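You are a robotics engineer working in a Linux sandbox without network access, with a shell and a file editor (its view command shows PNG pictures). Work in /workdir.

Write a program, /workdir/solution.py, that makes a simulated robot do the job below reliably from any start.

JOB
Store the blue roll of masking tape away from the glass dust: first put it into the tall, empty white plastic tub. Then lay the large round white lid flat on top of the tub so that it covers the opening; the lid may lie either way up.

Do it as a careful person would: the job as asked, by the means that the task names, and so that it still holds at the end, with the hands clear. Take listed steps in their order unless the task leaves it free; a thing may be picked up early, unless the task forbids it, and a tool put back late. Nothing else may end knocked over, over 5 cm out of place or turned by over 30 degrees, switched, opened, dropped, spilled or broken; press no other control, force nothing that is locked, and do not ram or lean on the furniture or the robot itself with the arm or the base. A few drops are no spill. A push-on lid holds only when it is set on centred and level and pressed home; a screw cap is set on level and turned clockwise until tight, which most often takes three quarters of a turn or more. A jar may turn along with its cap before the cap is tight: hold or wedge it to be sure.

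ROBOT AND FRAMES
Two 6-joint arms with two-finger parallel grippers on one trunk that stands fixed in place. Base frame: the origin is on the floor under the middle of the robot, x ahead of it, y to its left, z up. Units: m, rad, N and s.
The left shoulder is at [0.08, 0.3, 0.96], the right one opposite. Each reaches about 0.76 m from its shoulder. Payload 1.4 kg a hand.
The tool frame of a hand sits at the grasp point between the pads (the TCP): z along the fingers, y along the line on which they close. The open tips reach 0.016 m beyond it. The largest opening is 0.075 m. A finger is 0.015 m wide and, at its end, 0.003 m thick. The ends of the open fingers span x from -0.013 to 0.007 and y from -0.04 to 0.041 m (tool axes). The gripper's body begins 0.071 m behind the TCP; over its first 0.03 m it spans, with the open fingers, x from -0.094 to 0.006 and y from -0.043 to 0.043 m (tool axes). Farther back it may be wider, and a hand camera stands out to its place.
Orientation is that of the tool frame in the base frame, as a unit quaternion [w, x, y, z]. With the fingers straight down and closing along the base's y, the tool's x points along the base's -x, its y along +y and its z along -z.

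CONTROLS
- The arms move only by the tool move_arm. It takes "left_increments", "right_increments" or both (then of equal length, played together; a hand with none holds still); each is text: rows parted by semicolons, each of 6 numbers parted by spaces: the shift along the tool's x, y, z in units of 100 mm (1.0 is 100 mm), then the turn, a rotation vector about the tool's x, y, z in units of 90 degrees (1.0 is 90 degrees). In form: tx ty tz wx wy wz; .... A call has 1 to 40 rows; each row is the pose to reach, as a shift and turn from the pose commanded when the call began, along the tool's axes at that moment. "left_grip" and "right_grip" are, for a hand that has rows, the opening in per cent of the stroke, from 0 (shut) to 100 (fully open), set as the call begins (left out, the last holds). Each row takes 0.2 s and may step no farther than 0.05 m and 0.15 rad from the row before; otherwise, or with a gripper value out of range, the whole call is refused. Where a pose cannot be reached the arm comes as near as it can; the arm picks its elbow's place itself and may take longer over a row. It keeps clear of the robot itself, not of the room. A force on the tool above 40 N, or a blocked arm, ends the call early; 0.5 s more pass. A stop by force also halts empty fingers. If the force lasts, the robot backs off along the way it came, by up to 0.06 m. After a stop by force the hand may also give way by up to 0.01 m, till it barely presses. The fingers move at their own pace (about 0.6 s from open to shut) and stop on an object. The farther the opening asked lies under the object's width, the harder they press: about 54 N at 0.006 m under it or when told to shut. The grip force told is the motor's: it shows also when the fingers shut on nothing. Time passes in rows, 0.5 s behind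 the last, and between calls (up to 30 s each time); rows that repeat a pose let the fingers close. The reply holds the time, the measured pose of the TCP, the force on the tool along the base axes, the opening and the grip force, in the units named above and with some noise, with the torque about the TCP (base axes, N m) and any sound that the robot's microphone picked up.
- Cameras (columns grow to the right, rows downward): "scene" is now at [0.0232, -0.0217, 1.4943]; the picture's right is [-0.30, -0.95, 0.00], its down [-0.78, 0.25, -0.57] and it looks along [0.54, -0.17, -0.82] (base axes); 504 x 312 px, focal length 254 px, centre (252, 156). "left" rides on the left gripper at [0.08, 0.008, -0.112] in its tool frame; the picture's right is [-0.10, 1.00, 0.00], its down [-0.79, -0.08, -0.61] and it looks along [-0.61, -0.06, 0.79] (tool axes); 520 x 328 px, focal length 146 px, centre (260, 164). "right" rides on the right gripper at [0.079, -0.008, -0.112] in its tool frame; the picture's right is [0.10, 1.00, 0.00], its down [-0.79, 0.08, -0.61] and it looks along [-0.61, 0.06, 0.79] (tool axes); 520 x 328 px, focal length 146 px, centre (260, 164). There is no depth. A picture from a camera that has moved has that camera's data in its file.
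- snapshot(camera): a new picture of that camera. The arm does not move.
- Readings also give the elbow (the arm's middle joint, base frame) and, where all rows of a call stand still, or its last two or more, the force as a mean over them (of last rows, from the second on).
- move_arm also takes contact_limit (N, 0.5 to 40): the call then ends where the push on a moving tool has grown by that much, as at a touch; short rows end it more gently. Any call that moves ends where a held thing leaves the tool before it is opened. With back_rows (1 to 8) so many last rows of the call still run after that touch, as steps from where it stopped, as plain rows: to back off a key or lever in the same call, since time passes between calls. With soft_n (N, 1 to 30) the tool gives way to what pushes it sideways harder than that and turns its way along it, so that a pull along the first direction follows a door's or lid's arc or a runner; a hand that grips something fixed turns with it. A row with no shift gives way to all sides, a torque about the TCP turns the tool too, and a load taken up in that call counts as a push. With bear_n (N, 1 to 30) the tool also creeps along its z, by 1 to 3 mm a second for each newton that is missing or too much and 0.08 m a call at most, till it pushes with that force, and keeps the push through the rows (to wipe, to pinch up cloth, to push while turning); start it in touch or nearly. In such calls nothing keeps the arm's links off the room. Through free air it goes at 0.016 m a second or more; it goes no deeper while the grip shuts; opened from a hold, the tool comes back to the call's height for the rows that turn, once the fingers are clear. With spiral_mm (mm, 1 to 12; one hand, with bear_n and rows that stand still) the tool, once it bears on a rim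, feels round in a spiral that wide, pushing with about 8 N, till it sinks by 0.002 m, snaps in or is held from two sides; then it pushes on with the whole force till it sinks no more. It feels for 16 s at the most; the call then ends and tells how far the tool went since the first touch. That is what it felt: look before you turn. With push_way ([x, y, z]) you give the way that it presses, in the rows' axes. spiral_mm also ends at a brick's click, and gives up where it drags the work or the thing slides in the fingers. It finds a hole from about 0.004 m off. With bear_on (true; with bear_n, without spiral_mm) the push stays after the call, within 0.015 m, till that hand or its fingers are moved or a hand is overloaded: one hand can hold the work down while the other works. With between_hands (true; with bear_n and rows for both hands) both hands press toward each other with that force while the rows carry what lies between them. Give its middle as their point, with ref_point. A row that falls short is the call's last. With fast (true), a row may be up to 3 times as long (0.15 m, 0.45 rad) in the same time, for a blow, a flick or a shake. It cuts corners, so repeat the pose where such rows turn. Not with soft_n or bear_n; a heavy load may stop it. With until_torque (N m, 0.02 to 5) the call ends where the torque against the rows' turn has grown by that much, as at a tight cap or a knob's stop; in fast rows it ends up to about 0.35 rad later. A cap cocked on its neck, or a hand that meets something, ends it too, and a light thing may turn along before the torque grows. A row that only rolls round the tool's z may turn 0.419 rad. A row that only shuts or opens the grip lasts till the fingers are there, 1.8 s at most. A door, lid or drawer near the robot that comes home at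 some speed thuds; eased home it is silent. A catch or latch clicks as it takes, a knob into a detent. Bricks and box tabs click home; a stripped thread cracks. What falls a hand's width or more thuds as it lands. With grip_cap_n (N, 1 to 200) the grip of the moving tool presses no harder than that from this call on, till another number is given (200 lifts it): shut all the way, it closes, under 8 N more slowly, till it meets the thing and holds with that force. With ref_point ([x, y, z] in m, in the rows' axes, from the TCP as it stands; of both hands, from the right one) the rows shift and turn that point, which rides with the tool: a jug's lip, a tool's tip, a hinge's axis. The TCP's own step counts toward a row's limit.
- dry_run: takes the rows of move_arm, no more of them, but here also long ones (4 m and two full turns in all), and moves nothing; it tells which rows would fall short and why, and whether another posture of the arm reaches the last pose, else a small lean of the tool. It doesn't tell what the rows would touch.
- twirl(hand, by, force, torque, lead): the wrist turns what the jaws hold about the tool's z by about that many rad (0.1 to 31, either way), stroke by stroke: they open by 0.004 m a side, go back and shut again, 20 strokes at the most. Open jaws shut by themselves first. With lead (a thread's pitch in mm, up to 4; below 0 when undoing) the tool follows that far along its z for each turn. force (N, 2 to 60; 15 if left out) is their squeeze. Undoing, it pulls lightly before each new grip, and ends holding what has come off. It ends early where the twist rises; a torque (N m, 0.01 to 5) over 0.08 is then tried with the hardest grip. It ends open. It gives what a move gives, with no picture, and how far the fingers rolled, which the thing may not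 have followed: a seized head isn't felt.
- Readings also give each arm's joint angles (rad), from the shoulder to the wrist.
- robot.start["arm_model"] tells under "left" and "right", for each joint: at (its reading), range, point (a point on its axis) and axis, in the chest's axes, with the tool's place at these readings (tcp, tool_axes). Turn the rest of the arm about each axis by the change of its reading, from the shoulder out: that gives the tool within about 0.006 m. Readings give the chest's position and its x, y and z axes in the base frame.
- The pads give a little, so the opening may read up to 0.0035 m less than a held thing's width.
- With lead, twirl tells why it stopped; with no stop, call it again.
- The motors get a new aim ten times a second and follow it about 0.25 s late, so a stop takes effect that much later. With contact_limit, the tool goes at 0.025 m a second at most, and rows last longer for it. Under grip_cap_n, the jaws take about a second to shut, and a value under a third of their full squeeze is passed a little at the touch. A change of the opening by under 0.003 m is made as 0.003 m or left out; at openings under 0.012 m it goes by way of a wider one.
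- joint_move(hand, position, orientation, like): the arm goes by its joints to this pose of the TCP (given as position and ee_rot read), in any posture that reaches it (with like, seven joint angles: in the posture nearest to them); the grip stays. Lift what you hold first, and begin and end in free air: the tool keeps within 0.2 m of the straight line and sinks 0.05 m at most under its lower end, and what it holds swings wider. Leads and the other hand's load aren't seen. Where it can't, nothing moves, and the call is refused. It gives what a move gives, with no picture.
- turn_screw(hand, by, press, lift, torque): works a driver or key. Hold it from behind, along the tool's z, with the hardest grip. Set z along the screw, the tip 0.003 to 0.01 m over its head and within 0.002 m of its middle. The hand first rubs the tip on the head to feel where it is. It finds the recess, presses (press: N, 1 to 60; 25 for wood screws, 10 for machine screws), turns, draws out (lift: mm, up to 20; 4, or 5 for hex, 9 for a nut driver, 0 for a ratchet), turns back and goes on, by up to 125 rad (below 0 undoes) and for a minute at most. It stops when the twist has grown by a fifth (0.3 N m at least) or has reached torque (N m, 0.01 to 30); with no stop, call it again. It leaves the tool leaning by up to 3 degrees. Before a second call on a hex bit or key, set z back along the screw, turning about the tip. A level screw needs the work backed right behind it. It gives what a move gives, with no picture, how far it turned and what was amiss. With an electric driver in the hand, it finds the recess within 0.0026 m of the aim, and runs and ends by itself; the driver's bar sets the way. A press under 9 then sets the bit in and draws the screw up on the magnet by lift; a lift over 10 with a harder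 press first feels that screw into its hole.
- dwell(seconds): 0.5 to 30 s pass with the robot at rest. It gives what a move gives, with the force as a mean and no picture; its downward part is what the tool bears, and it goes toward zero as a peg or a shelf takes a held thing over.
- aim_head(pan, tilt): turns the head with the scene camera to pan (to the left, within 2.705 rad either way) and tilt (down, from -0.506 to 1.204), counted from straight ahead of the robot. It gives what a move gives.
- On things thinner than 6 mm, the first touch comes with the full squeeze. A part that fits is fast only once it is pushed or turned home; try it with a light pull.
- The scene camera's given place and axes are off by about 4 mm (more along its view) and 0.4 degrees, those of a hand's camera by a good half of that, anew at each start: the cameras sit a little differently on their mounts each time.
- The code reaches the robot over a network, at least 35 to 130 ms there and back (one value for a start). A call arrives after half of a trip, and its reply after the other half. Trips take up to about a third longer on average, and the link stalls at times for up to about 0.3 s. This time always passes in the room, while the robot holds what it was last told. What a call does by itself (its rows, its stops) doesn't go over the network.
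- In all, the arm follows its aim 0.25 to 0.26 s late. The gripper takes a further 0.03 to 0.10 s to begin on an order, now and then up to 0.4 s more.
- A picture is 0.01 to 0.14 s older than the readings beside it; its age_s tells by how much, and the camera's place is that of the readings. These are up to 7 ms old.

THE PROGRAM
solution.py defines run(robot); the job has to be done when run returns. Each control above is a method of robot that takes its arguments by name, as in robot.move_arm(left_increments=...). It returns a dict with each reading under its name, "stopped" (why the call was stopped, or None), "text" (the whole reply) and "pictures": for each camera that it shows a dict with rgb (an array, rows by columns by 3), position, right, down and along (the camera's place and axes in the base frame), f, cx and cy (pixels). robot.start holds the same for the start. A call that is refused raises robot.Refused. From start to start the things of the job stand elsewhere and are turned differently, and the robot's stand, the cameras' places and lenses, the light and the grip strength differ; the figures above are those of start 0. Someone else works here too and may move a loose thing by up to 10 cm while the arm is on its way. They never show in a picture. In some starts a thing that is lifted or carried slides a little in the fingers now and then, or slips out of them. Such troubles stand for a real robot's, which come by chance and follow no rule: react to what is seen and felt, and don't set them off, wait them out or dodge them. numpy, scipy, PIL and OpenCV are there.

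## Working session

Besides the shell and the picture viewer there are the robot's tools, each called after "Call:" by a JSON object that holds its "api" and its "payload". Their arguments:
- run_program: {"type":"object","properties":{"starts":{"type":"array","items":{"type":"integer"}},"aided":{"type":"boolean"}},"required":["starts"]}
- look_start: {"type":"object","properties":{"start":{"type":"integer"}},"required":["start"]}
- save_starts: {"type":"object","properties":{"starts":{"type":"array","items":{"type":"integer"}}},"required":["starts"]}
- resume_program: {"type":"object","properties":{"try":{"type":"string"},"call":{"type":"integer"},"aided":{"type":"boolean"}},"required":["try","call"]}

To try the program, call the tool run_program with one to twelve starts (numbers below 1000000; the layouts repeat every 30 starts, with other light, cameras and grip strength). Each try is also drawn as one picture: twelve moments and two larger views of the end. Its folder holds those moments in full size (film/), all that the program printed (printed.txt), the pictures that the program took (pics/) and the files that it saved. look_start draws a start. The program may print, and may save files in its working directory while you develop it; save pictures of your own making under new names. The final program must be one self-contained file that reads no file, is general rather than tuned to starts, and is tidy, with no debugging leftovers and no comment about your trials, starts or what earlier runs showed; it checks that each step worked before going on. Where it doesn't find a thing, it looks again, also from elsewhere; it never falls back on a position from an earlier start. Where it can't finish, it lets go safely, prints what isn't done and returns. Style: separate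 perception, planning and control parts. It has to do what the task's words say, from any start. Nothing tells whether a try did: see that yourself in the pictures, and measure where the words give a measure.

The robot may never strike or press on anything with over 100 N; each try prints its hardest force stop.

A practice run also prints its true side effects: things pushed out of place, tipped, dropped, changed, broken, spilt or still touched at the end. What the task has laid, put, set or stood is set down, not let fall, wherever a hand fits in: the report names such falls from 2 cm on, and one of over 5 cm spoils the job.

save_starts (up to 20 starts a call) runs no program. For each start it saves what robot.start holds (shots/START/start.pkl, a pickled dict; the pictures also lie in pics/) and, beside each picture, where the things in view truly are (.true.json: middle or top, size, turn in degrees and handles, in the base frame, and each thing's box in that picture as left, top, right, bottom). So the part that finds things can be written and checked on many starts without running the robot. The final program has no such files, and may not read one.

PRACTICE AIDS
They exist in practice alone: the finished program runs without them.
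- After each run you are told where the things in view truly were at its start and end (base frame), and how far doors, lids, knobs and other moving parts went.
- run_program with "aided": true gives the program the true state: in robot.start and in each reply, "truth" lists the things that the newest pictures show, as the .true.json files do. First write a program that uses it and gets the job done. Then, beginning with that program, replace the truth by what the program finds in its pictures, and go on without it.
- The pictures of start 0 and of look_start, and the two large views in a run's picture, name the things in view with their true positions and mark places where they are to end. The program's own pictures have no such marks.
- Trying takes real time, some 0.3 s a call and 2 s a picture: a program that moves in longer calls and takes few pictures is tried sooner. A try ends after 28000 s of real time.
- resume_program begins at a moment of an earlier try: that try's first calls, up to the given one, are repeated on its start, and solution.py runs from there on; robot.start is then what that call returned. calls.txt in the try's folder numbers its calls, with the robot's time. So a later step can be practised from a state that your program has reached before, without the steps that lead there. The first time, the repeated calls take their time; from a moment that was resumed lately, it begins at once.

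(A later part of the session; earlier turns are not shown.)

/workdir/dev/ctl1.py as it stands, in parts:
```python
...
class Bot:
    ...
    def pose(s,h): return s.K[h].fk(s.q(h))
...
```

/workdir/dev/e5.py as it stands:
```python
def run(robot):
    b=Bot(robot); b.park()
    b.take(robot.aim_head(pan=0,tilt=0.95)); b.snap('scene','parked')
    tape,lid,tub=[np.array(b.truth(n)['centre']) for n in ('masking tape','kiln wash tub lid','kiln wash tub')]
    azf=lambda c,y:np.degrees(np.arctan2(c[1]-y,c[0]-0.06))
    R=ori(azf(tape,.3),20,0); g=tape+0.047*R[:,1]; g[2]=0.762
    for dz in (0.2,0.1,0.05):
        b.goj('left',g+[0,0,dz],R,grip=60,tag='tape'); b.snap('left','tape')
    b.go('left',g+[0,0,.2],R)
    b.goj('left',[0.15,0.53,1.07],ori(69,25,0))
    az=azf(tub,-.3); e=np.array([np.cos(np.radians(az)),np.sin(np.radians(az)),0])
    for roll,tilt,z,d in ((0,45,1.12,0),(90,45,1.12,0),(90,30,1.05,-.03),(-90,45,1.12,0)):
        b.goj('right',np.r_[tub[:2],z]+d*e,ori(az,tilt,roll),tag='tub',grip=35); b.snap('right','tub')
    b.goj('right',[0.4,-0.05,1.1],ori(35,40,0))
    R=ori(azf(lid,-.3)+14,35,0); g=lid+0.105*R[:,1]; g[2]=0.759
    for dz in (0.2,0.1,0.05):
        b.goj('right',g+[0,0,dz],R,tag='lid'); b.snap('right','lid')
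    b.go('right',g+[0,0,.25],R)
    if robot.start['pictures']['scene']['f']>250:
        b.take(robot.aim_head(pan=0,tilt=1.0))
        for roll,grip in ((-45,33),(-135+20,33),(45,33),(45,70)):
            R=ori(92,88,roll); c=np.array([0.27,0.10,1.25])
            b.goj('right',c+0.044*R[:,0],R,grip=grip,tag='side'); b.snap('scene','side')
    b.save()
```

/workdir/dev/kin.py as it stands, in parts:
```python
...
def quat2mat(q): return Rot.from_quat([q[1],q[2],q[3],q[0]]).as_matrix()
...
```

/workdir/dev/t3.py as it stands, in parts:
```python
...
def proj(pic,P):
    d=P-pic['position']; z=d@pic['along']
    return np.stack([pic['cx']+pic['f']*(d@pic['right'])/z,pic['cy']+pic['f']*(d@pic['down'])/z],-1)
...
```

View /workdir/pics/m.png

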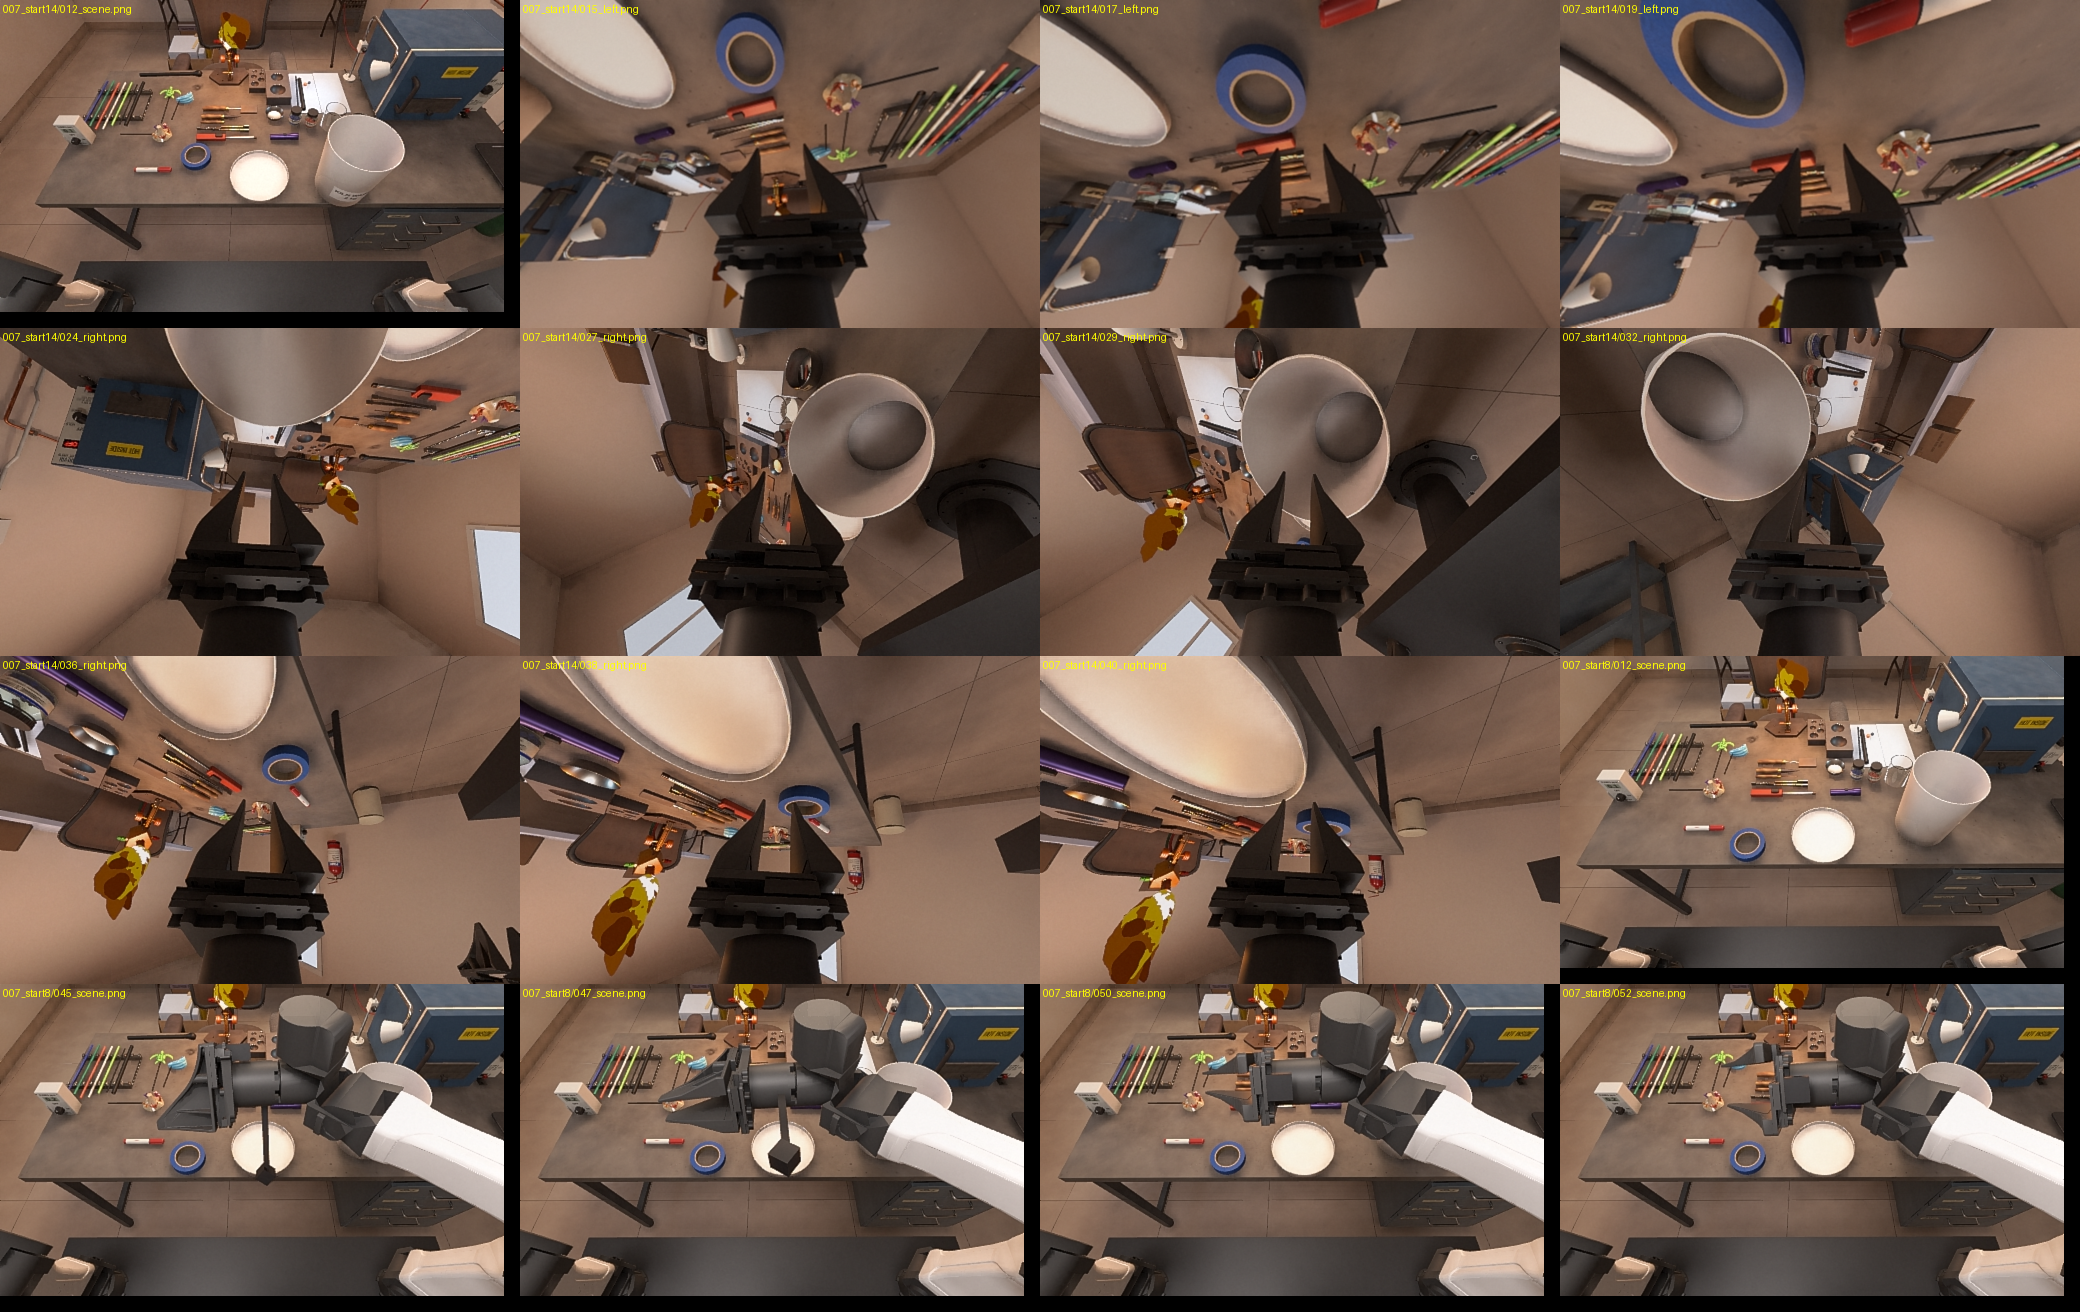

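View /workdir/pics/m2.png

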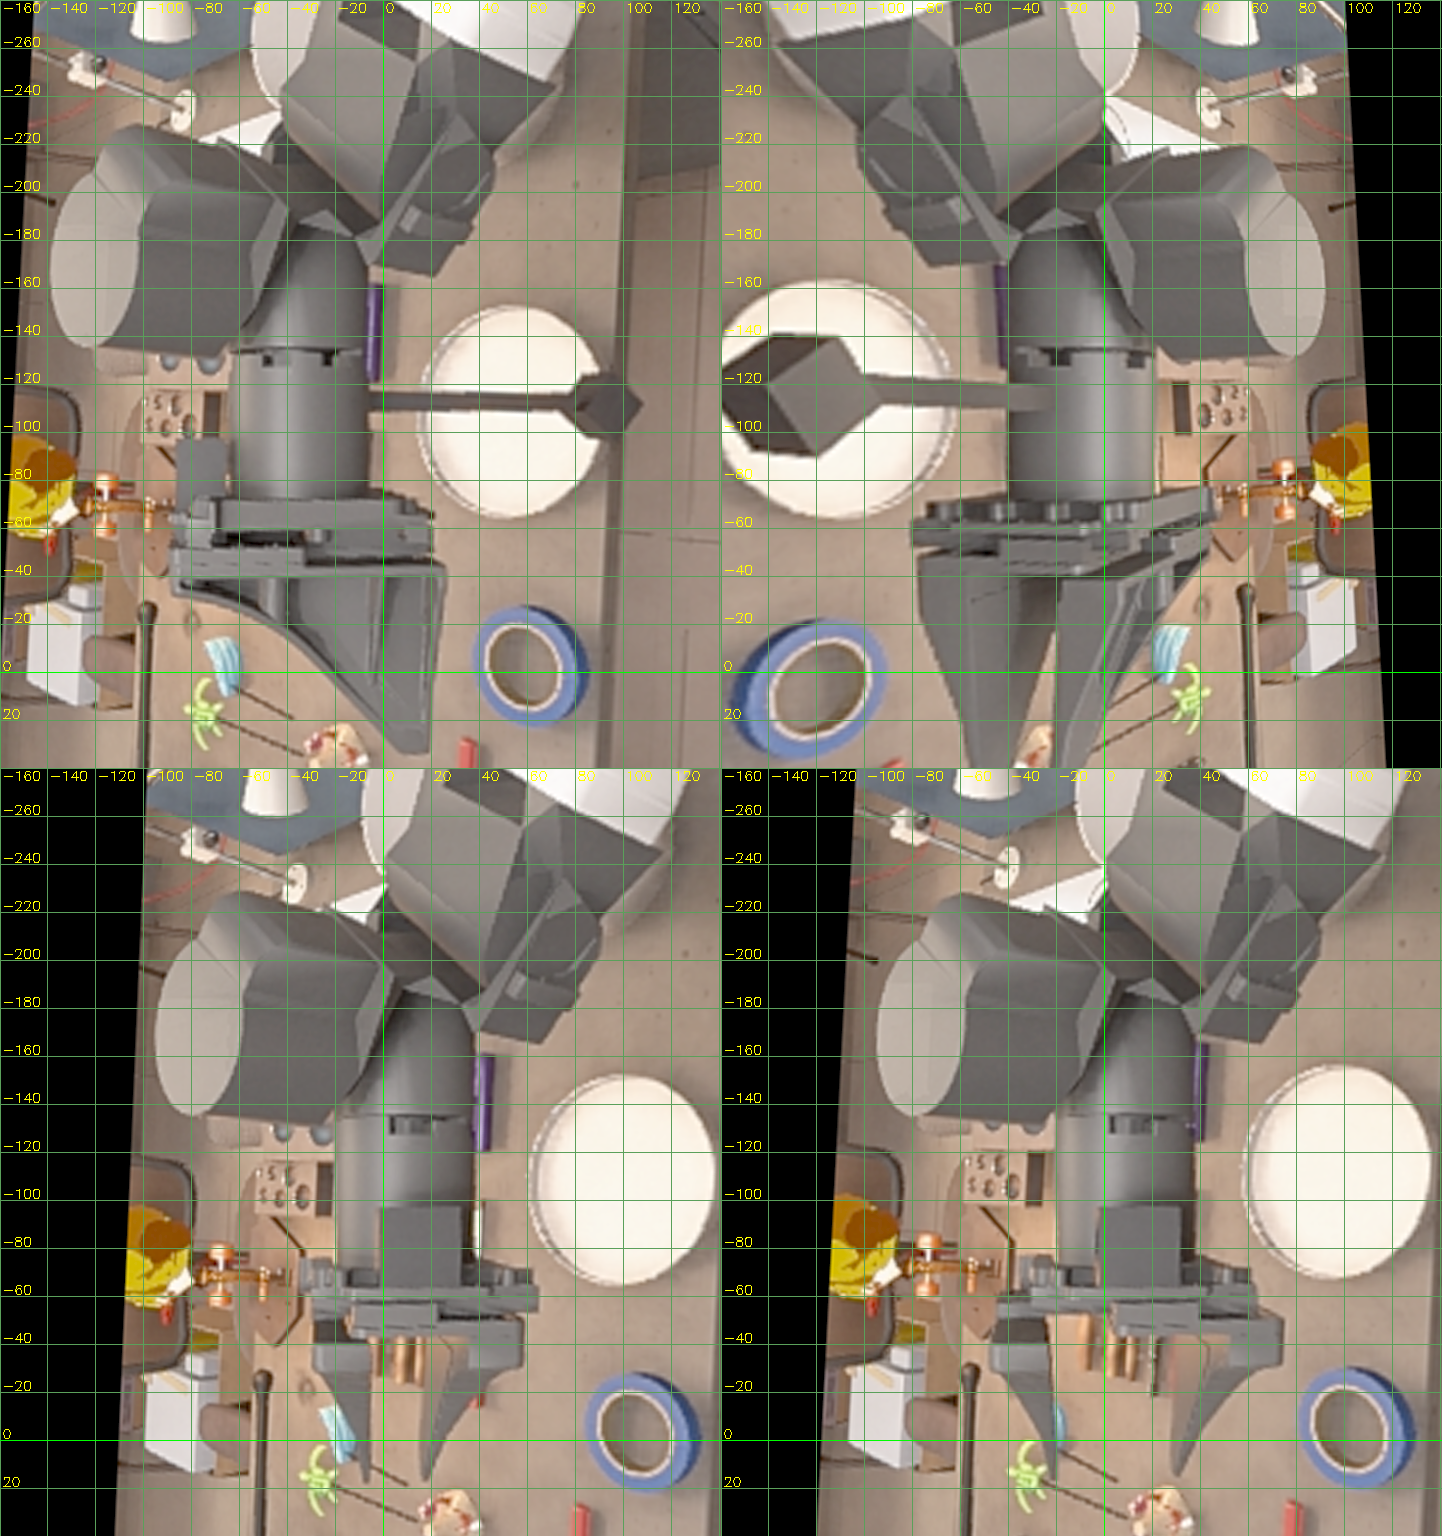

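```bash
cd /workdir/dev; cat > p_head.py <<'E'
"""Put the roll of masking tape into the tub, then lay the lid flat on the tub.

Parts: geometry, perception (rings of known size in pictures), planning (arm model, grips,
the way into the tub), control (moves and looks) and the job itself.
"""
from dataclasses import dataclass

import cv2
import numpy as np
from scipy.spatial.transform import Rotation

# Sizes of the things, in m.
BENCH_Z = 0.74
TAPE_R, TAPE_CORE_R, TAPE_HOLE_R, TAPE_H = 0.056, 0.0405, 0.038, 0.025
LID_R, LID_WALL, LID_H = 0.106, 0.0025, 0.018
TUB_R, TUB_FOOT_R, TUB_WALL, TUB_H = 0.0985, 0.08, 0.003, 0.25
RIM_Z = BENCH_Z + TUB_H

UP = np.array([0.0, 0.0, 1.0])


# ---------------------------------------------------------------------------- geometry

def turn(vector):
    """Rotation matrix (or matrices) of a rotation vector."""
    return Rotation.from_rotvec(vector).as_matrix()


def turn_vector(matrix):
    return Rotation.from_matrix(matrix).as_rotvec()


def unit(v):
    return v / np.maximum(np.linalg.norm(v, axis=-1, keepdims=True), 1e-12)


def turn_onto(a, b):
    """The smallest rotation that takes direction a to direction b."""
    axis = np.cross(a, b)
    return turn(unit(axis) * np.arctan2(np.linalg.norm(axis), a @ b))


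def heading(angle):
    return np.array([np.cos(angle), np.sin(angle), 0.0])


def at_height(point, z):
    return np.array([point[0], point[1], z])


def flat_distance(a, b):
    return float(np.hypot(a[0] - b[0], a[1] - b[1]))


@dataclass
class Pose:
    p: np.ndarray
    R: np.ndarray

    def shifted(self, by):
        return Pose(self.p + by, self.R)

    def towards(self, other, share):
        return Pose(self.p + share * (other.p - self.p),
                    self.R @ turn(share * turn_vector(self.R.T @ other.R)))

    def gap(self, other):
        """Distance and angle to another pose."""
        return np.linalg.norm(other.p - self.p), np.linalg.norm(turn_vector(self.R.T @ other.R))


@dataclass
class Ring:
    """Place of a round thing: its middle (of the tub: the rim's middle) and its axis."""
    centre: np.ndarray
    axis: np.ndarray

    def seen_from(self, pose):
        return Ring(pose.R.T @ (self.centre - pose.p), pose.R.T @ self.axis)

    def carried_by(self, pose):
        return Ring(pose.p + pose.R @ self.centre, pose.R @ self.axis)

    def lean(self):
        return float(np.arccos(min(1.0, abs(self.axis[2]))))

E
cat > p_see.py <<'E'

# -------------------------------------------------------------------------- perception

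class View:
    """A picture with its camera, and its edges in brightness and in blueness."""
    BINS = 16

    def __init__(self, picture, hidden=None):
        self.rgb = np.asarray(picture["rgb"], np.float32)
        self.position = np.asarray(picture["position"], float)
        self.axes = Rotation.from_matrix(
            np.array([picture["right"], picture["down"], picture["along"]], float).T).as_matrix()
        self.focal = picture["f"]
        self.middle = np.array([picture["cx"], picture["cy"]]) - 0.5
        self.hidden = np.zeros(self.rgb.shape[:2], bool)
        self.hidden[:2] = self.hidden[-2:] = self.hidden[:, :2] = self.hidden[:, -2:] = True
        smooth = cv2.GaussianBlur(self.rgb, (0, 0), 0.6)
        other = smooth[..., :2].mean(axis=2)
        self.channel = {"light": np.log(smooth.mean(axis=2) + 25),
                        "blue": 2 * (smooth[..., 2] - other) / (smooth[..., 2] + other + 50)}
        self.edge_maps = {}

    def project(self, points):
        """Pixels of points; what lies behind the camera lands outside the picture."""
        local = (points - self.position) @ self.axes
        depth = local[..., 2:]
        pixels = self.middle + self.focal * local[..., :2] / np.maximum(depth, 1e-3)
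        return np.where(depth > 0.01, pixels, -1e4)

    def hide(self, points, margin=2):
        """Leave out the part of the picture that the convex hull of these points covers."""
        pixels = self.project(points)
        pixels = pixels[pixels[:, 0] > -1e4]
        if len(pixels) > 2:
            hull = cv2.convexHull(np.round(pixels).astype(np.int32))
            mask = cv2.fillConvexPoly(np.zeros(self.hidden.shape, np.uint8), hull, 1)
            self.hidden |= cv2.dilate(mask, np.ones((2 * margin + 1,) * 2, np.uint8)) > 0

    def cells(self, pixels):
        """Row and column of the nearest pixel; the border stands in for all outside."""
        rows, columns = self.hidden.shape
        return (np.clip(pixels[..., 1] + 0.5, 0, rows - 1).astype(int),
                np.clip(pixels[..., 0] + 0.5, 0, columns - 1).astype(int))

    def sample(self, channel, pixels):
        grid = np.asarray(pixels, np.float32).reshape(-1, pixels.shape[-2], 2)
        return cv2.remap(self.channel[channel], grid, None, cv2.INTER_CUBIC,
                         borderMode=cv2.BORDER_REPLICATE).reshape(pixels.shape[:-1])

    def edge_distances(self, channel):
        """For each direction, every pixel's distance to an edge that falls off that way."""
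        if channel not in self.edge_maps:
            dx, dy = (cv2.Sobel(self.channel[channel], cv2.CV_32F, *d) / 8 for d in ((1, 0), (0, 1)))
            least = EDGE_SLOPE[channel] * 4000
            edges = cv2.Canny((dx * 4000).astype(np.int16), (dy * 4000).astype(np.int16),
                              least, 1.5 * least, L2gradient=True) > 0
            direction = np.arctan2(-dy, -dx) * self.BINS / (2 * np.pi)
            maps = []
            for k in range(self.BINS):
                off = np.abs((direction - k + self.BINS / 2) % self.BINS - self.BINS / 2)
                maps.append(cv2.distanceTransform((~(edges & (off < 1))).astype(np.uint8), cv2.DIST_L2, 5))
            self.edge_maps[channel] = np.array(maps)
        return self.edge_maps[channel]


EDGE_SLOPE = {"light": 0.018, "blue": 0.04}


@dataclass
class Edge:
    """A circular edge of a thing, across which the channel falls towards (outward, upward)."""
    radius: float
    height: float
    outward: float
    upward: float
    shows: object


@dataclass
class Shape:
    name: str
    channel: str
    edges: list
    rest_z: float


# An edge shows or not by the camera's place: beyond it along the radius, above it along the axis.
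TAPE = Shape("tape", "blue", [
    Edge(TAPE_R, TAPE_H / 2, 1, 1, lambda beyond, above: (beyond > 0) != (above > 0)),
    Edge(TAPE_R, -TAPE_H / 2, 1, -1, lambda beyond, above: (beyond > 0) != (above < 0)),
    Edge(TAPE_CORE_R, TAPE_H / 2, -1, 0, lambda beyond, above: above > 0.015),
    Edge(TAPE_CORE_R, -TAPE_H / 2, -1, 0, lambda beyond, above: above < -0.015),
], BENCH_Z + TAPE_H / 2)
LID = Shape("lid", "light", [
    Edge(LID_R, LID_H / 2, 1, 0, lambda beyond, above: above > 0.005),
    Edge(LID_R - LID_WALL, LID_H / 2, -1, 0, lambda beyond, above: (above > 0.005) & (beyond < -0.4 * above)),
], BENCH_Z + LID_H / 2)
TUB = Shape("tub", "light", [
    Edge(TUB_R, 0, 1, 0, lambda beyond, above: above > 0.005),
    Edge(TUB_R - TUB_WALL, 0, -1, 0, lambda beyond, above: above > 0.005),
], RIM_Z)


def outline(view, shape, centres, axes, count):
    """Edge pixels of the shape at many places, their falling directions, and which show."""
    first = unit(np.cross(axes, view.axes[:, 0] + 0.3 * view.axes[:, 1]))
    second = np.cross(axes, first)
    angles = np.linspace(0, 2 * np.pi, count, endpoint=False)[:, None]
    radial = np.cos(angles) * first[:, None] + np.sin(angles) * second[:, None]
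    tangent = np.cos(angles) * second[:, None] - np.sin(angles) * first[:, None]
    axes = axes[:, None]
    parts = []
    for edge in shape.edges:
        points = centres[:, None] + edge.radius * radial + edge.height * axes
        sight = view.position - points
        pixels = view.project(points)
        normal = unit(view.project(points + 1e-4 * tangent) - pixels)[..., ::-1] * [1, -1]
        falling = view.project(points + 1e-4 * (edge.outward * radial + edge.upward * axes)) - pixels
        normal *= np.sign((normal * falling).sum(-1, keepdims=True))
        shows = edge.shows((sight * radial).sum(-1), (sight * axes).sum(-1))
        parts.append((pixels, normal, shows))
    return [np.concatenate(part, axis=1) for part in zip(*parts)]


def match(view, shape, centres, axes, reach, count=32):
    """For each place, how much of the outline has a fitting edge within reach (pixels)."""
    pixels, normal, shows = outline(view, shape, centres, axes, count)
    rows, columns = view.cells(pixels)
    bins = np.round(np.arctan2(normal[..., 1], normal[..., 0]) * view.BINS / (2 * np.pi)).astype(int)
    distance = view.edge_distances(shape.channel)[bins % view.BINS, rows, columns]
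    seen = shows & ~view.hidden[rows, columns]
    hits = np.maximum(0, 1 - (distance / reach) ** 2) * seen
    return hits.sum(1) / (0.8 * seen.sum(1) + 0.2 * shows.sum(1) + 1)


@dataclass
class Sighting:
    ring: Ring
    agreement: float   # share of the outline in view that lies on an edge
    in_view: float     # share of the outline that is in view

    @property
    def score(self):
        return self.agreement * self.in_view / (0.8 * self.in_view + 0.2)


def edge_offsets(view, channel, pixels, normal, reach):
    """Distance along each normal to the steepest fall nearby, and whether there is one."""
    steps = np.arange(-reach - 0.5, reach + 0.51, 0.5)
    profile = view.sample(channel, pixels[:, None] + steps[:, None] * normal[:, None])
    fall, places = profile[:, :-2] - profile[:, 2:], steps[1:-1]
    best = np.argmax(np.sqrt(np.maximum(fall, 0)) * np.exp(-0.5 * (places / reach) ** 2), axis=1)
    inner = np.clip(best, 1, len(places) - 2)
    before, peak, after = (fall[np.arange(len(best)), inner + k] for k in (-1, 0, 1))
    vertex = np.clip(0.5 * (before - after) / np.minimum(before - 2 * peak + after, -1e-6), -2, 2)
    return places[inner] + 0.5 * vertex, (peak > EDGE_SLOPE[channel]) & (best == inner)


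def refine(view, shape, ring, expected, spread, count=96):
    """Fit the outline to the edges. spread: how far (x, y, z, lean) may be from what is expected."""
    sway = unit(np.cross(expected.axis, view.axes[:, 0] + 0.3 * view.axes[:, 1]))
    sway = np.array([sway, np.cross(expected.axis, sway)])
    scale = np.array([*spread, spread[3]])
    state = np.r_[ring.centre - expected.centre, sway @ ring.axis / abs(ring.axis @ expected.axis)]
    nudges = np.vstack([np.zeros(5), 1e-4 * np.eye(5)])
    for reach in (4, 3, 2.5, 2, 2, 2):
        states = state + nudges
        pixels, normal, shows = outline(view, shape, expected.centre + states[:, :3],
                                        unit(expected.axis + states[:, 3:] @ sway), count)
        seen = shows[0] & ~view.hidden[view.cells(pixels[0])]
        if seen.sum() < 12:
            return Sighting(ring, 0.0, 0.0)
        pixels, normal = pixels[:, seen], normal[0, seen]
        offset, found = edge_offsets(view, shape.channel, pixels[0], normal, reach)
        slopes = ((pixels[1:] - pixels[0]) * normal).sum(-1).T / 1e-4
        step = np.zeros(5)
        for width in (reach, 0.5 * reach, 0.35 * reach):
            weight = found / (1 + ((offset - slopes @ step) / width) ** 2)
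            step = np.linalg.solve(slopes.T * weight @ slopes + np.diag(scale ** -2.0),
                                   slopes.T * weight @ offset - state / scale ** 2)
        state = state + step
    agreement = np.mean(found * np.exp(-0.5 * ((offset - slopes @ step) / 1.0) ** 2))
    return Sighting(Ring(expected.centre + state[:3], unit(expected.axis + state[3:] @ sway)),
                    float(agreement), seen.sum() / shows[0].sum())


def best_places(scores, centres, count, apart):
    """Indices of the best scores whose places lie apart from each other."""
    scores, chosen = scores.copy(), []
    while len(chosen) < count and scores.max() > 0:
        chosen.append(int(scores.argmax()))
        scores[np.linalg.norm(centres - centres[chosen[-1]], axis=1) < apart] = 0
    return chosen


def search_near(view, shape, expected, pivot, shift, swing):
    """Find a thing that may be shifted from where it is expected and swung about a pivot."""
    random = np.random.default_rng(0)
    turns = turn(random.normal(0, swing, (2500, 3)))
    centres = pivot + turns @ (expected.centre - pivot) + random.normal(0, shift, (len(turns), 3))
    axes = turns @ expected.axis
    for reach, keep in ((9, 60), (5, 40)):
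        best = np.argsort(-match(view, shape, centres, axes, reach))[:keep].repeat(25)
        turns = turn(random.normal(0, 0.003 * reach, (len(best), 3)))
        centres = centres[best] + random.normal(0, 0.0004 * reach, (len(best), 3))
        axes = np.einsum("nij,nj->ni", turns, axes[best])
    loose = 2 * shift + swing * np.linalg.norm(expected.centre - pivot)
    fits = [refine(view, shape, Ring(centres[k], axes[k]), expected, (loose, loose, loose, 1.5 * swing))
            for k in best_places(match(view, shape, centres, axes, 3), centres, 6, 0.004)]
    return max(fits, key=lambda fit: fit.score, default=Sighting(expected, 0.0, 0.0))


def search_level(view, shape, z, low, high):
    """Sightings of a thing that lies level at height z between two corners, the best first."""
    x, y = np.meshgrid(np.arange(low[0], high[0], 0.008), np.arange(low[1], high[1], 0.008))
    centres = np.stack([x.ravel(), y.ravel(), np.full(x.size, z)], axis=1)
    scores = np.concatenate([match(view, shape, part, np.tile(UP, (len(part), 1)), 3, 24)
                             for part in np.array_split(centres, 1 + len(centres) // 3000)])
    fits = [refine(view, shape, Ring(centres[k], UP), Ring(centres[k], UP), (0.05, 0.05, 1e-4, 1e-3))
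            for k in best_places(scores, centres, 6, 0.02)]
    return sorted(fits, key=lambda fit: -fit.score)

E
cat > viz.py <<'E'
import numpy as np, cv2, pickle, json
def draw(S,view,fits,scale=2,text=''):
    im=view.rgb.copy(); im[view.hidden]=im[view.hidden]*0.6+np.array([0,50,0])
    im=cv2.resize(np.clip(im,0,255).astype(np.uint8),None,fx=scale,fy=scale,interpolation=cv2.INTER_CUBIC)
    y=28
    for shape,fit in fits:
        px,n,sh=S.outline(view,shape,fit.ring.centre[None],fit.ring.axis[None],40)
        for p in px[0][sh[0]]:
            if abs(p).max()<2000: cv2.circle(im,(int((p[0]+.5)*scale*4-2),int((p[1]+.5)*scale*4-2)),3,(255,0,0) if shape.channel=='light' else (0,255,0),-1,cv2.LINE_AA,2)
        cv2.putText(im,'%s %.2f %.2f'%(shape.name,fit.agreement,fit.in_view),(3,y),0,0.45,(255,255,0)); y+=15
    cv2.putText(im,text,(3,12),0,0.45,(255,255,0))
    return im
def sheet(ims,cols,out='/workdir/pics/m.png'):
    h=max(i.shape[0] for i in ims); w=max(i.shape[1] for i in ims)
    W=np.zeros((h*((len(ims)+cols-1)//cols),w*cols,3),np.uint8)
    for k,i in enumerate(ims): W[(k//cols)*h:(k//cols)*h+i.shape[0],(k%cols)*w:(k%cols)*w+i.shape[1]]=i
    cv2.imwrite(out,W[...,::-1])
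NAMES={'tape':'masking tape','lid':'kiln wash tub lid','tub':'kiln wash tub'}
def true_centre(things,name):
    for t in things:
        if t['name']==NAMES[name]: return np.array(t['centre'])+([0,0,.125] if name=='tub' else 0)
E
cat p_head.py p_see.py > see.py
cat > t4.py <<'E'
import time,see as S
from viz import *
np.set_printoptions(precision=1,suppress=True,linewidth=200)
ims=[]
for i in range(30):
    s=pickle.load(open(f'../shots/{i}/start.pkl','rb')); T=json.load(open(f'../shots/{i}/pics/000_scene.true.json'))['things']
    v=S.View(s['pictures']['scene']); out='%2d'%i; fits=[]; t0=time.time()
    for sh in (S.TAPE,S.LID,S.TUB):
        f=S.search_level(v,sh,sh.rest_z,(0.1,-0.7),(0.85,0.7)); c=true_centre(T,sh.name)
        oth=[g for g in f if np.linalg.norm(g.ring.centre-f[0].ring.centre)>0.02]
        out+=' | %s %.2f (%.2f) %s'%(sh.name,f[0].score,oth[0].score if oth else 0,(f[0].ring.centre-c)[:2]*1000 if c is not None else None); fits.append((sh,f[0]))
    print(out,'%.1fs'%(time.time()-t0))
E
python3 t4.py
```

```text
 0 | tape 0.80 (0.44) [-7.5 -4.6] | lid 0.86 (0.38) [-5.2 -2.4] | tub 0.42 (0.39) [335.3 470.1] 1.1s
 1 | tape 0.84 (0.55) [ 1.1 -4.1] | lid 0.84 (0.43) [-1.1 -5.7] | tub 0.61 (0.47) [ 2.2 -5.7] 1.0s
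 2 | tape 0.69 (0.57) [1.3 4.1] | lid 0.83 (0.44) [0.1 1.1] | tub 0.75 (0.46) [-0.6  1.6] 1.0s
 3 | tape 0.83 (0.45) [3.4 0. ] | lid 0.84 (0.41) [ 1.2 -3. ] | tub 0.46 (0.41) [ 4.8 -3.6] 1.0s
 4 | tape 0.82 (0.54) [0.1 2.9] | lid 0.84 (0.56) [0.6 3. ] | tub 0.77 (0.45) [2.  3.1] 1.0s
 5 | tape 0.80 (0.45) [4.2 2. ] | lid 0.81 (0.44) [1.8 0.8] | tub 0.45 (0.38) [2.1 3. ] 1.0s
 6 | tape 0.77 (0.50) [-5.2 -2.7] | lid 0.84 (0.44) [-5.3 -1.8] | tub 0.76 (0.43) [-6.   0.2] 1.0s
 7 | tape 0.86 (0.46) [-2.3  0.2] | lid 0.71 (0.44) [-4.5 -0.2] | tub 0.54 (0.43) [-5.6  2. ] 1.0s
 8 | tape 0.81 (0.47) [-7.3  3.6] | lid 0.89 (0.39) [-7.9  2.5] | tub 0.39 (0.39) [295.2 360.5] 1.0s
 9 | tape 0.84 (0.51) [-5.8  5. ] | lid 0.91 (0.53) [-5.2  5.4] | tub 0.67 (0.48) [-6.6  8.2] 1.0s
10 | tape 0.84 (0.43) [-1.8 12.5] | lid 0.80 (0.37) [-2.8  8.5] | tub 0.55 (0.38) [3.8 6.8] 1.0s
11 | tape 0.79 (0.46) [ 3.2 -0.4] | lid 0.77 (0.41) [ 2.6 -0.8] | tub 0.42 (0.36) [354.5 526.6] 1.0s
12 | tape 0.86 (0.54) [-0.6  1.7] | lid 0.77 (0.45) [-1.2  0.6] | tub 0.65 (0.50) [-0.4  1.6] 1.0s
13 | tape 0.80 (0.53) [-1.5  0.5] | lid 0.92 (0.44) [-4.   0.9] | tub 0.47 (0.42) [  23.1 -185. ] 1.0s
14 | tape 0.78 (0.46) [-1.6 -1. ] | lid 0.87 (0.45) [-3.9 -1.5] | tub 0.66 (0.43) [-3.6 -2.3] 1.0s
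15 | tape 0.68 (0.53) [1.9 8.9] | lid 0.84 (0.43) [1.5 4.9] | tub 0.71 (0.44) [1.6 4.2] 1.0s
16 | tape 0.85 (0.56) [-12.2  -4.6] | lid 0.77 (0.52) [-10.8  -1.5] | tub 0.50 (0.48) [ 56.1 735. ] 1.0s
17 | tape 0.76 (0.48) [-1.4 -5.5] | lid 0.85 (0.37) [-0.1 -5.8] | tub 0.65 (0.39) [ 3.9 -2.9] 1.0s
18 | tape 0.86 (0.60) [-1.9 -0.4] | lid 0.90 (0.54) [-3.2 -0.7] | tub 0.46 (0.46) [293.6 350.6] 1.0s
19 | tape 0.90 (0.53) [-0.5  5. ] | lid 0.87 (0.52) [0.7 6.8] | tub 0.85 (0.52) [-0.9  8.1] 1.0s
20 | tape 0.86 (0.54) [1.2 1. ] | lid 0.90 (0.45) [2.7 1. ] | tub 0.67 (0.42) [3.8 2.7] 1.0s
21 | tape 0.68 (0.53) [-4.9 -0.1] | lid 0.92 (0.52) [-8.3  2.1] | tub 0.86 (0.44) [-14.3   1.8] 1.0s
22 | tape 0.82 (0.53) [ 4.1 -9.1] | lid 0.93 (0.47) [ 3.3 -7.9] | tub 0.46 (0.45) [206.7 182.9] 1.0s
23 | tape 0.76 (0.50) [-13.6 -11.8] | lid 0.86 (0.43) [-12.7  -7.7] | tub 0.53 (0.44) [-13.2  -0.9] 1.0s
24 | tape 0.82 (0.58) [-2.1 -3. ] | lid 0.87 (0.50) [-1.5 -3. ] | tub 0.58 (0.48) [ 1.5 -2.9] 0.9s
25 | tape 0.68 (0.55) [0.8 6.1] | lid 0.87 (0.48) [0.1 2.9] | tub 0.67 (0.48) [3.1 4.2] 0.9s
26 | tape 0.87 (0.55) [-2.3 -7.8] | lid 0.83 (0.49) [-2.  -8.2] | tub 0.51 (0.50) [  62.2 -225.2] 0.9s
27 | tape 0.84 (0.47) [1. 4.] | lid 0.68 (0.48) [-0.8  1.9] | tub 0.62 (0.43) [1.3 1.7] 1.0s
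28 | tape 0.80 (0.51) [-5.2  1.1] | lid 0.89 (0.50) [-5.2  3.3] | tub 0.62 (0.49) [-8.9  7.7] 1.0s
29 | tape 0.79 (0.53) [-3.8 -0.8] | lid 0.92 (0.47) [-2.  1.] | tub 0.67 (0.47) [1.7 4.7] 1.0s
```

```bash
cd /workdir/dev; cat > t5.py <<'E'
import time,sys,see as S,kin
from viz import *
from scipy.optimize import least_squares
np.set_printoptions(precision=1,suppress=True,linewidth=200)
def hand_hulls(w):
    H=[np.array([[x,y,z] for x in(-.094,.012) for y in (-.047,.047) for z in (-.085,-.05)]),np.array([[x,y,z] for x in(-.073,-.015) for y in (-.03,.03) for z in (-.2,-.08)])]
    for s in (-1,1):
        H.append(np.array([[.007,s*w/2,.017],[-.008,s*w/2,.017],[.007,s*(w/2+.004),.017],[.012,s*w/2,-.055],[.012,s*(w/2+.029),-.05],[-.094,s*w/2,-.05],[-.094,s*(w/2+.029),-.05]]))
    return H
ims=[]
for st in (8,14,5,26):
    log=pickle.load(open(f'../runs/007_start{st}/log.pkl','rb')); known={}
    for tag,r in log:
        if 'left_position' in r: last=r
        for n in NAMES:
            c=true_centre(r['truth'],n)
            if c is not None: known[n]=c
        if tag in('tape','lid','tub') and r['pictures']:
            h=list(r['pictures'])[0]; v=S.View(r['pictures'][h]); p=np.array(last[h+'_position']); R=kin.quat2mat(last[h+'_ee_rot'])
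            for H in hand_hulls(last[h+'_width']): v.hide(p+H@R.T)
            sh={'tape':S.TAPE,'lid':S.LID,'tub':S.TUB}[tag]; t0=time.time()
            f=S.search_near(v,sh,S.Ring(known[tag],S.UP),p,0.008,0.06)
            # rotation about the TCP and shift that explain it
            def res(x):
                C=S.turn(x[:3]); return np.r_[(p+x[3:]+C@(f.ring.centre-p)-known[tag])/0.001,(C@f.ring.axis-S.UP)/0.005,x[:3]/0.06,x[3:]/0.008]
            x=least_squares(res,np.zeros(6)).x
            print(st,tag,'%.2f %.2f'%(f.agreement,f.in_view),'app',(f.ring.centre-known[tag])*1000,'rotW',np.degrees(x[:3]),'rotT',np.degrees(R.T@x[:3]),'shiftW',x[3:]*1000,'shiftT',R.T@x[3:]*1000,'%.1fs'%(time.time()-t0))
            ims.append(draw(S,v,[(sh,f)],1,f'{st}'))
sheet(ims[:20],4)
E
python3 t5.py
```

```text
8 tape 0.87 0.92 app [-14.   13.1  -0.4] rotW [-0.8 -1.6  1.4] rotT [-0.1 -1.8 -1.5] shiftW [ 7.2 -9.4  0.5] shiftT [-8.9 -7.4  2.7] 0.3s
8 tape 0.84 1.00 app [-7.6  8.3 -4.1] rotW [-1.3 -1.6  0.8] rotT [ 0.6 -1.8 -1. ] shiftW [ 3.9 -5.4  3.7] shiftT [-6.  -4.3 -1.7] 0.3s
8 tape 0.80 0.93 app [-4.9  6.1 -4.3] rotW [-1.8 -1.8  0.5] rotT [ 1.  -2.1 -0.9] shiftW [ 2.6 -4.   3.5] shiftT [-4.4 -3.3 -2.1] 0.3s
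8 tub 0.76 0.57 app [-6.3  9.2 -1.1] rotW [-3.2 -0.6  0.1] rotT [ 2.1 -1.1 -2.2] shiftW [ 4.9 -2.   1.3] shiftT [-4.6 -1.3  2.7] 0.2s
8 tub 0.84 0.78 app [-4.1  4.  -1.6] rotW [-3.  -0.9  0. ] rotT [ 1.3  2.  -2. ] shiftW [2.1 2.9 1.6] shiftT [-3.2 -2.2  0. ] 0.2s
8 tub 0.81 0.76 app [-5.3 -4.2 -2.1] rotW [-2.4 -1.4  0.7] rotT [ 1.8  1.5 -1.6] shiftW [3.6 6.3 1. ] shiftT [-6.8 -2.7  0.4] 0.2s
8 tub 0.80 0.95 app [-0.9  9.2  2.1] rotW [-3.6 -1.1  0. ] rotT [-1.6 -2.3 -2.4] shiftW [-1.5 -0.9 -1.7] shiftT [-1.1 -2.1  0.2] 0.2s
8 lid 0.83 0.56 app [-19.7  -1.8  -5.1] rotW [-1.7 -2.9  2.6] rotT [ 1.3 -0.8 -4. ] shiftW [ 5.5  5.3 -0.4] shiftT [-6.  -0.4  4.7] 0.2s
8 lid 0.80 0.71 app [-11.5  -3.1  -6.3] rotW [-1.2 -3.4  1.5] rotT [ 1.8 -1.5 -3.1] shiftW [2.9 3.5 0.7] shiftT [-4.1  0.3  2. ] 0.2s
8 lid 0.77 0.70 app [-8.6 -4.8 -6.8] rotW [-1.6 -3.4  1.7] rotT [ 2.  -1.1 -3.5] shiftW [2.6 4.4 0.4] shiftT [-4.3  1.2  2.6] 0.2s
14 tape 0.89 1.00 app [-0.6  2.6  1.4] rotW [0.6 2.5 1.4] rotT [-0.6  2.6 -1.2] shiftW [ 8.8 -4.3 -1.4] shiftT [-8.4 -2.7  4.6] 0.3s
14 tape 0.86 1.00 app [2.5 2.7 0.3] rotW [-0.3  1.8  0.2] rotT [ 0.5  1.8 -0.3] shiftW [ 0.7 -2.2 -0.7] shiftT [-0.8 -2.   1.1] 0.3s
14 tape 0.80 0.89 app [ 3.1 -1.1  0. ] rotW [ 0.1  0.1 -0.5] rotT [0.1 0.1 0.5] shiftW [-2.5  0.4 -0. ] shiftT [ 2.4  0.  -0.9] 0.3s
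14 tub 0.85 0.61 app [-0.4  3.7  7.4] rotW [-1.8  1.6  0. ] rotT [ 1.3  1.6 -1.3] shiftW [ 3.9  0.2 -7.4] shiftT [2.5 0.2 8. ] 0.2s
14 tub 0.89 0.77 app [1.9 3.2 8.2] rotW [-1.9  0.7  0. ] rotT [-0.7  1.3 -1.4] shiftW [-0.4  0.8 -8. ] shiftT [-0.9  6.   5.3] 0.2s
14 tub 0.86 0.71 app [ 0.8 -0.3  5.9] rotW [-2.3  0.4  0.2] rotT [-0.4  1.9 -1.3] shiftW [-0.5  2.2 -5.7] shiftT [-2.2  3.2  4.7] 0.2s
14 tub 0.90 0.89 app [ 0.5  5.6 11.5] rotW [-1.9  1.5 -0. ] rotT [ 1.5 -1.3 -1.3] shiftW [  2.7  -1.6 -11.3] shiftT [-1.6 -6.1  9.8] 0.2s
14 lid 0.94 0.63 app [-6.  11.4  0.3] rotW [-3.  -1.   0.2] rotT [ 2.2  1.6 -1.8] shiftW [ 2.  -0.9 -5. ] shiftT [ 2.3 -2.1  4.5] 0.2s
14 lid 0.93 0.75 app [-2.7  5.1 -0.4] rotW [-2.8 -1.2  0.1] rotT [ 2.3  1.3 -1.6] shiftW [ 0.4 -0.1 -4.5] shiftT [ 2.3 -0.3  3.8] 0.2s
14 lid 0.88 0.65 app [-2.1  3.  -0.5] rotW [-3.  -1.2  0.1] rotT [ 2.3  1.4 -1.7] shiftW [ 0.8 -0.3 -4.6] shiftT [ 2.4 -0.8  3.9] 0.2s
5 tape 0.88 1.00 app [-2.   3.6  2. ] rotW [0.8 1.  1. ] rotT [-0.9  1.2 -0.7] shiftW [ 5.  -6.2 -1.7] shiftT [-5.3 -4.9  3.7] 0.3s
5 tape 0.87 1.00 app [-0.2  0.7  0.5] rotW [-0.2  0.5  0.2] rotT [ 0.2  0.4 -0.2] shiftW [ 1.  -0.3 -0.8] shiftT [-0.7 -0.   1.1] 0.3s
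5 tape 0.83 0.87 app [ 1.1  0.  -0.3] rotW [-0.6  0.5 -0.1] rotT [ 0.7  0.3 -0.1] shiftW [-0.6  0.5 -0.3] shiftT [0.7 0.4 0. ] 0.2s
5 tub 0.86 0.61 app [0.1 4.9 8.8] rotW [-1.5  2.3  0. ] rotT [ 1.   2.4 -1. ] shiftW [ 4.7 -1.7 -8.8] shiftT [ 3.  -1.9  9.5] 0.2s
5 tub 0.86 0.77 app [-0.2  3.2  9.5] rotW [-1.7  1.3  0. ] rotT [-1.3  1.1 -1.2] shiftW [ 2.9  0.3 -9.3] shiftT [-0.3  4.5  8.6] 0.2s
5 tub 0.84 0.69 app [-1.6 -1.1  7.6] rotW [-1.6  1.   0.2] rotT [-1.   1.3 -1. ] shiftW [ 2.4  2.3 -7. ] shiftT [-2.2  1.3  7.3] 0.2s
5 tub 0.87 0.85 app [ 2.   2.4 13.5] rotW [-1.5  2.  -0. ] rotT [ 2.1 -1.  -1. ] shiftW [  2.3   0.7 -13.3] shiftT [ 0.7 -7.9 10.9] 0.2s
5 lid 0.94 0.64 app [-5.5 17.   3.5] rotW [-3.2  0.1  0. ] rotT [ 1.7  2.4 -1.2] shiftW [ 5.9 -5.6 -6.6] shiftT [ 3.7 -8.2  5.4] 0.2s
5 lid 0.92 0.75 app [-5.3 12.2  2.8] rotW [-3.2 -0.  -0.2] rotT [ 2.   2.2 -1.1] shiftW [ 5.3 -6.  -6.5] shiftT [ 4.1 -8.   5. ] 0.2s
5 lid 0.85 0.67 app [-3.7  8.6  2.3] rotW [-3.  -0.  -0.3] rotT [ 1.9  2.1 -0.9] shiftW [ 4.  -5.3 -5.7] shiftT [ 4.1 -6.6  4.1] 0.2s
26 tape 0.88 1.00 app [ 4.7 -1.8  4.2] rotW [2.7 3.2 1.2] rotT [-1.9  3.9 -0.6] shiftW [ 6.  -7.4 -3.3] shiftT [-6.3 -5.2  5.8] 0.3s
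26 tape 0.86 1.00 app [4.  0.7 2.2] rotW [1.4 2.4 0.2] rotT [-0.7  2.7  0.1] shiftW [ 0.2 -3.3 -1.5] shiftT [-0.6 -3.1  1.9] 0.3s
26 tape 0.82 0.87 app [3.6 0.3 2.1] rotW [ 1.2  2.3 -0.1] rotT [-0.4  2.6  0.3] shiftW [-1.3 -1.5 -1.6] shiftT [ 1.3 -1.8  1.2] 0.3s
26 tub 0.86 0.59 app [-4.8 -6.3 -0. ] rotW [ 2.8 -1.7  0. ] rotT [-2.3 -0.7  2.2] shiftW [0.9 0.1 0.4] shiftT [-0.9  0.4  0.3] 0.2s
26 tub 0.89 0.82 app [ 1.3 -6.5  4.9] rotW [ 3.1 -1.2 -0. ] rotT [ 0.2 -2.3  2.4] shiftW [-4.  -0.2 -4.7] shiftT [1.5 5.9 0.7] 0.2s
26 tub 0.80 0.76 app [ 3.3 -1.1  2.5] rotW [ 2.6 -1.2 -0.3] rotT [ 0.3 -2.3  1.6] shiftW [-4.4 -1.2 -2.6] shiftT [2.6 4.5 0.4] 0.2s
26 tub 0.91 1.00 app [-4.4 -0.1 -2.6] rotW [ 2.2 -1.8  0. ] rotT [-1.   1.9  2. ] shiftW [-0.  -5.3  2.6] shiftT [-5.   3.1 -0.5] 0.2s
26 lid 0.94 0.63 app [10.2 -6.   5.1] rotW [ 1.4  1.4 -0.6] rotT [-1.3  0.1  1.6] shiftW [-4.4  2.  -1.2] shiftT [ 2.2  4.5 -0. ] 0.2s
26 lid 0.92 0.77 app [10.3 -0.4  3.7] rotW [ 2.1  1.1 -1.7] rotT [-0.9 -0.6  2.7] shiftW [-5.9 -1.   0.6] shiftT [ 3.8  3.4 -3.3] 0.2s
26 lid 0.89 0.70 app [10.5  0.3  3.5] rotW [ 2.2  1.2 -1.7] rotT [-1.  -0.6  2.8] shiftW [-6.9 -0.1  1.2] shiftT [ 3.5  4.7 -3.9] 0.2s
```

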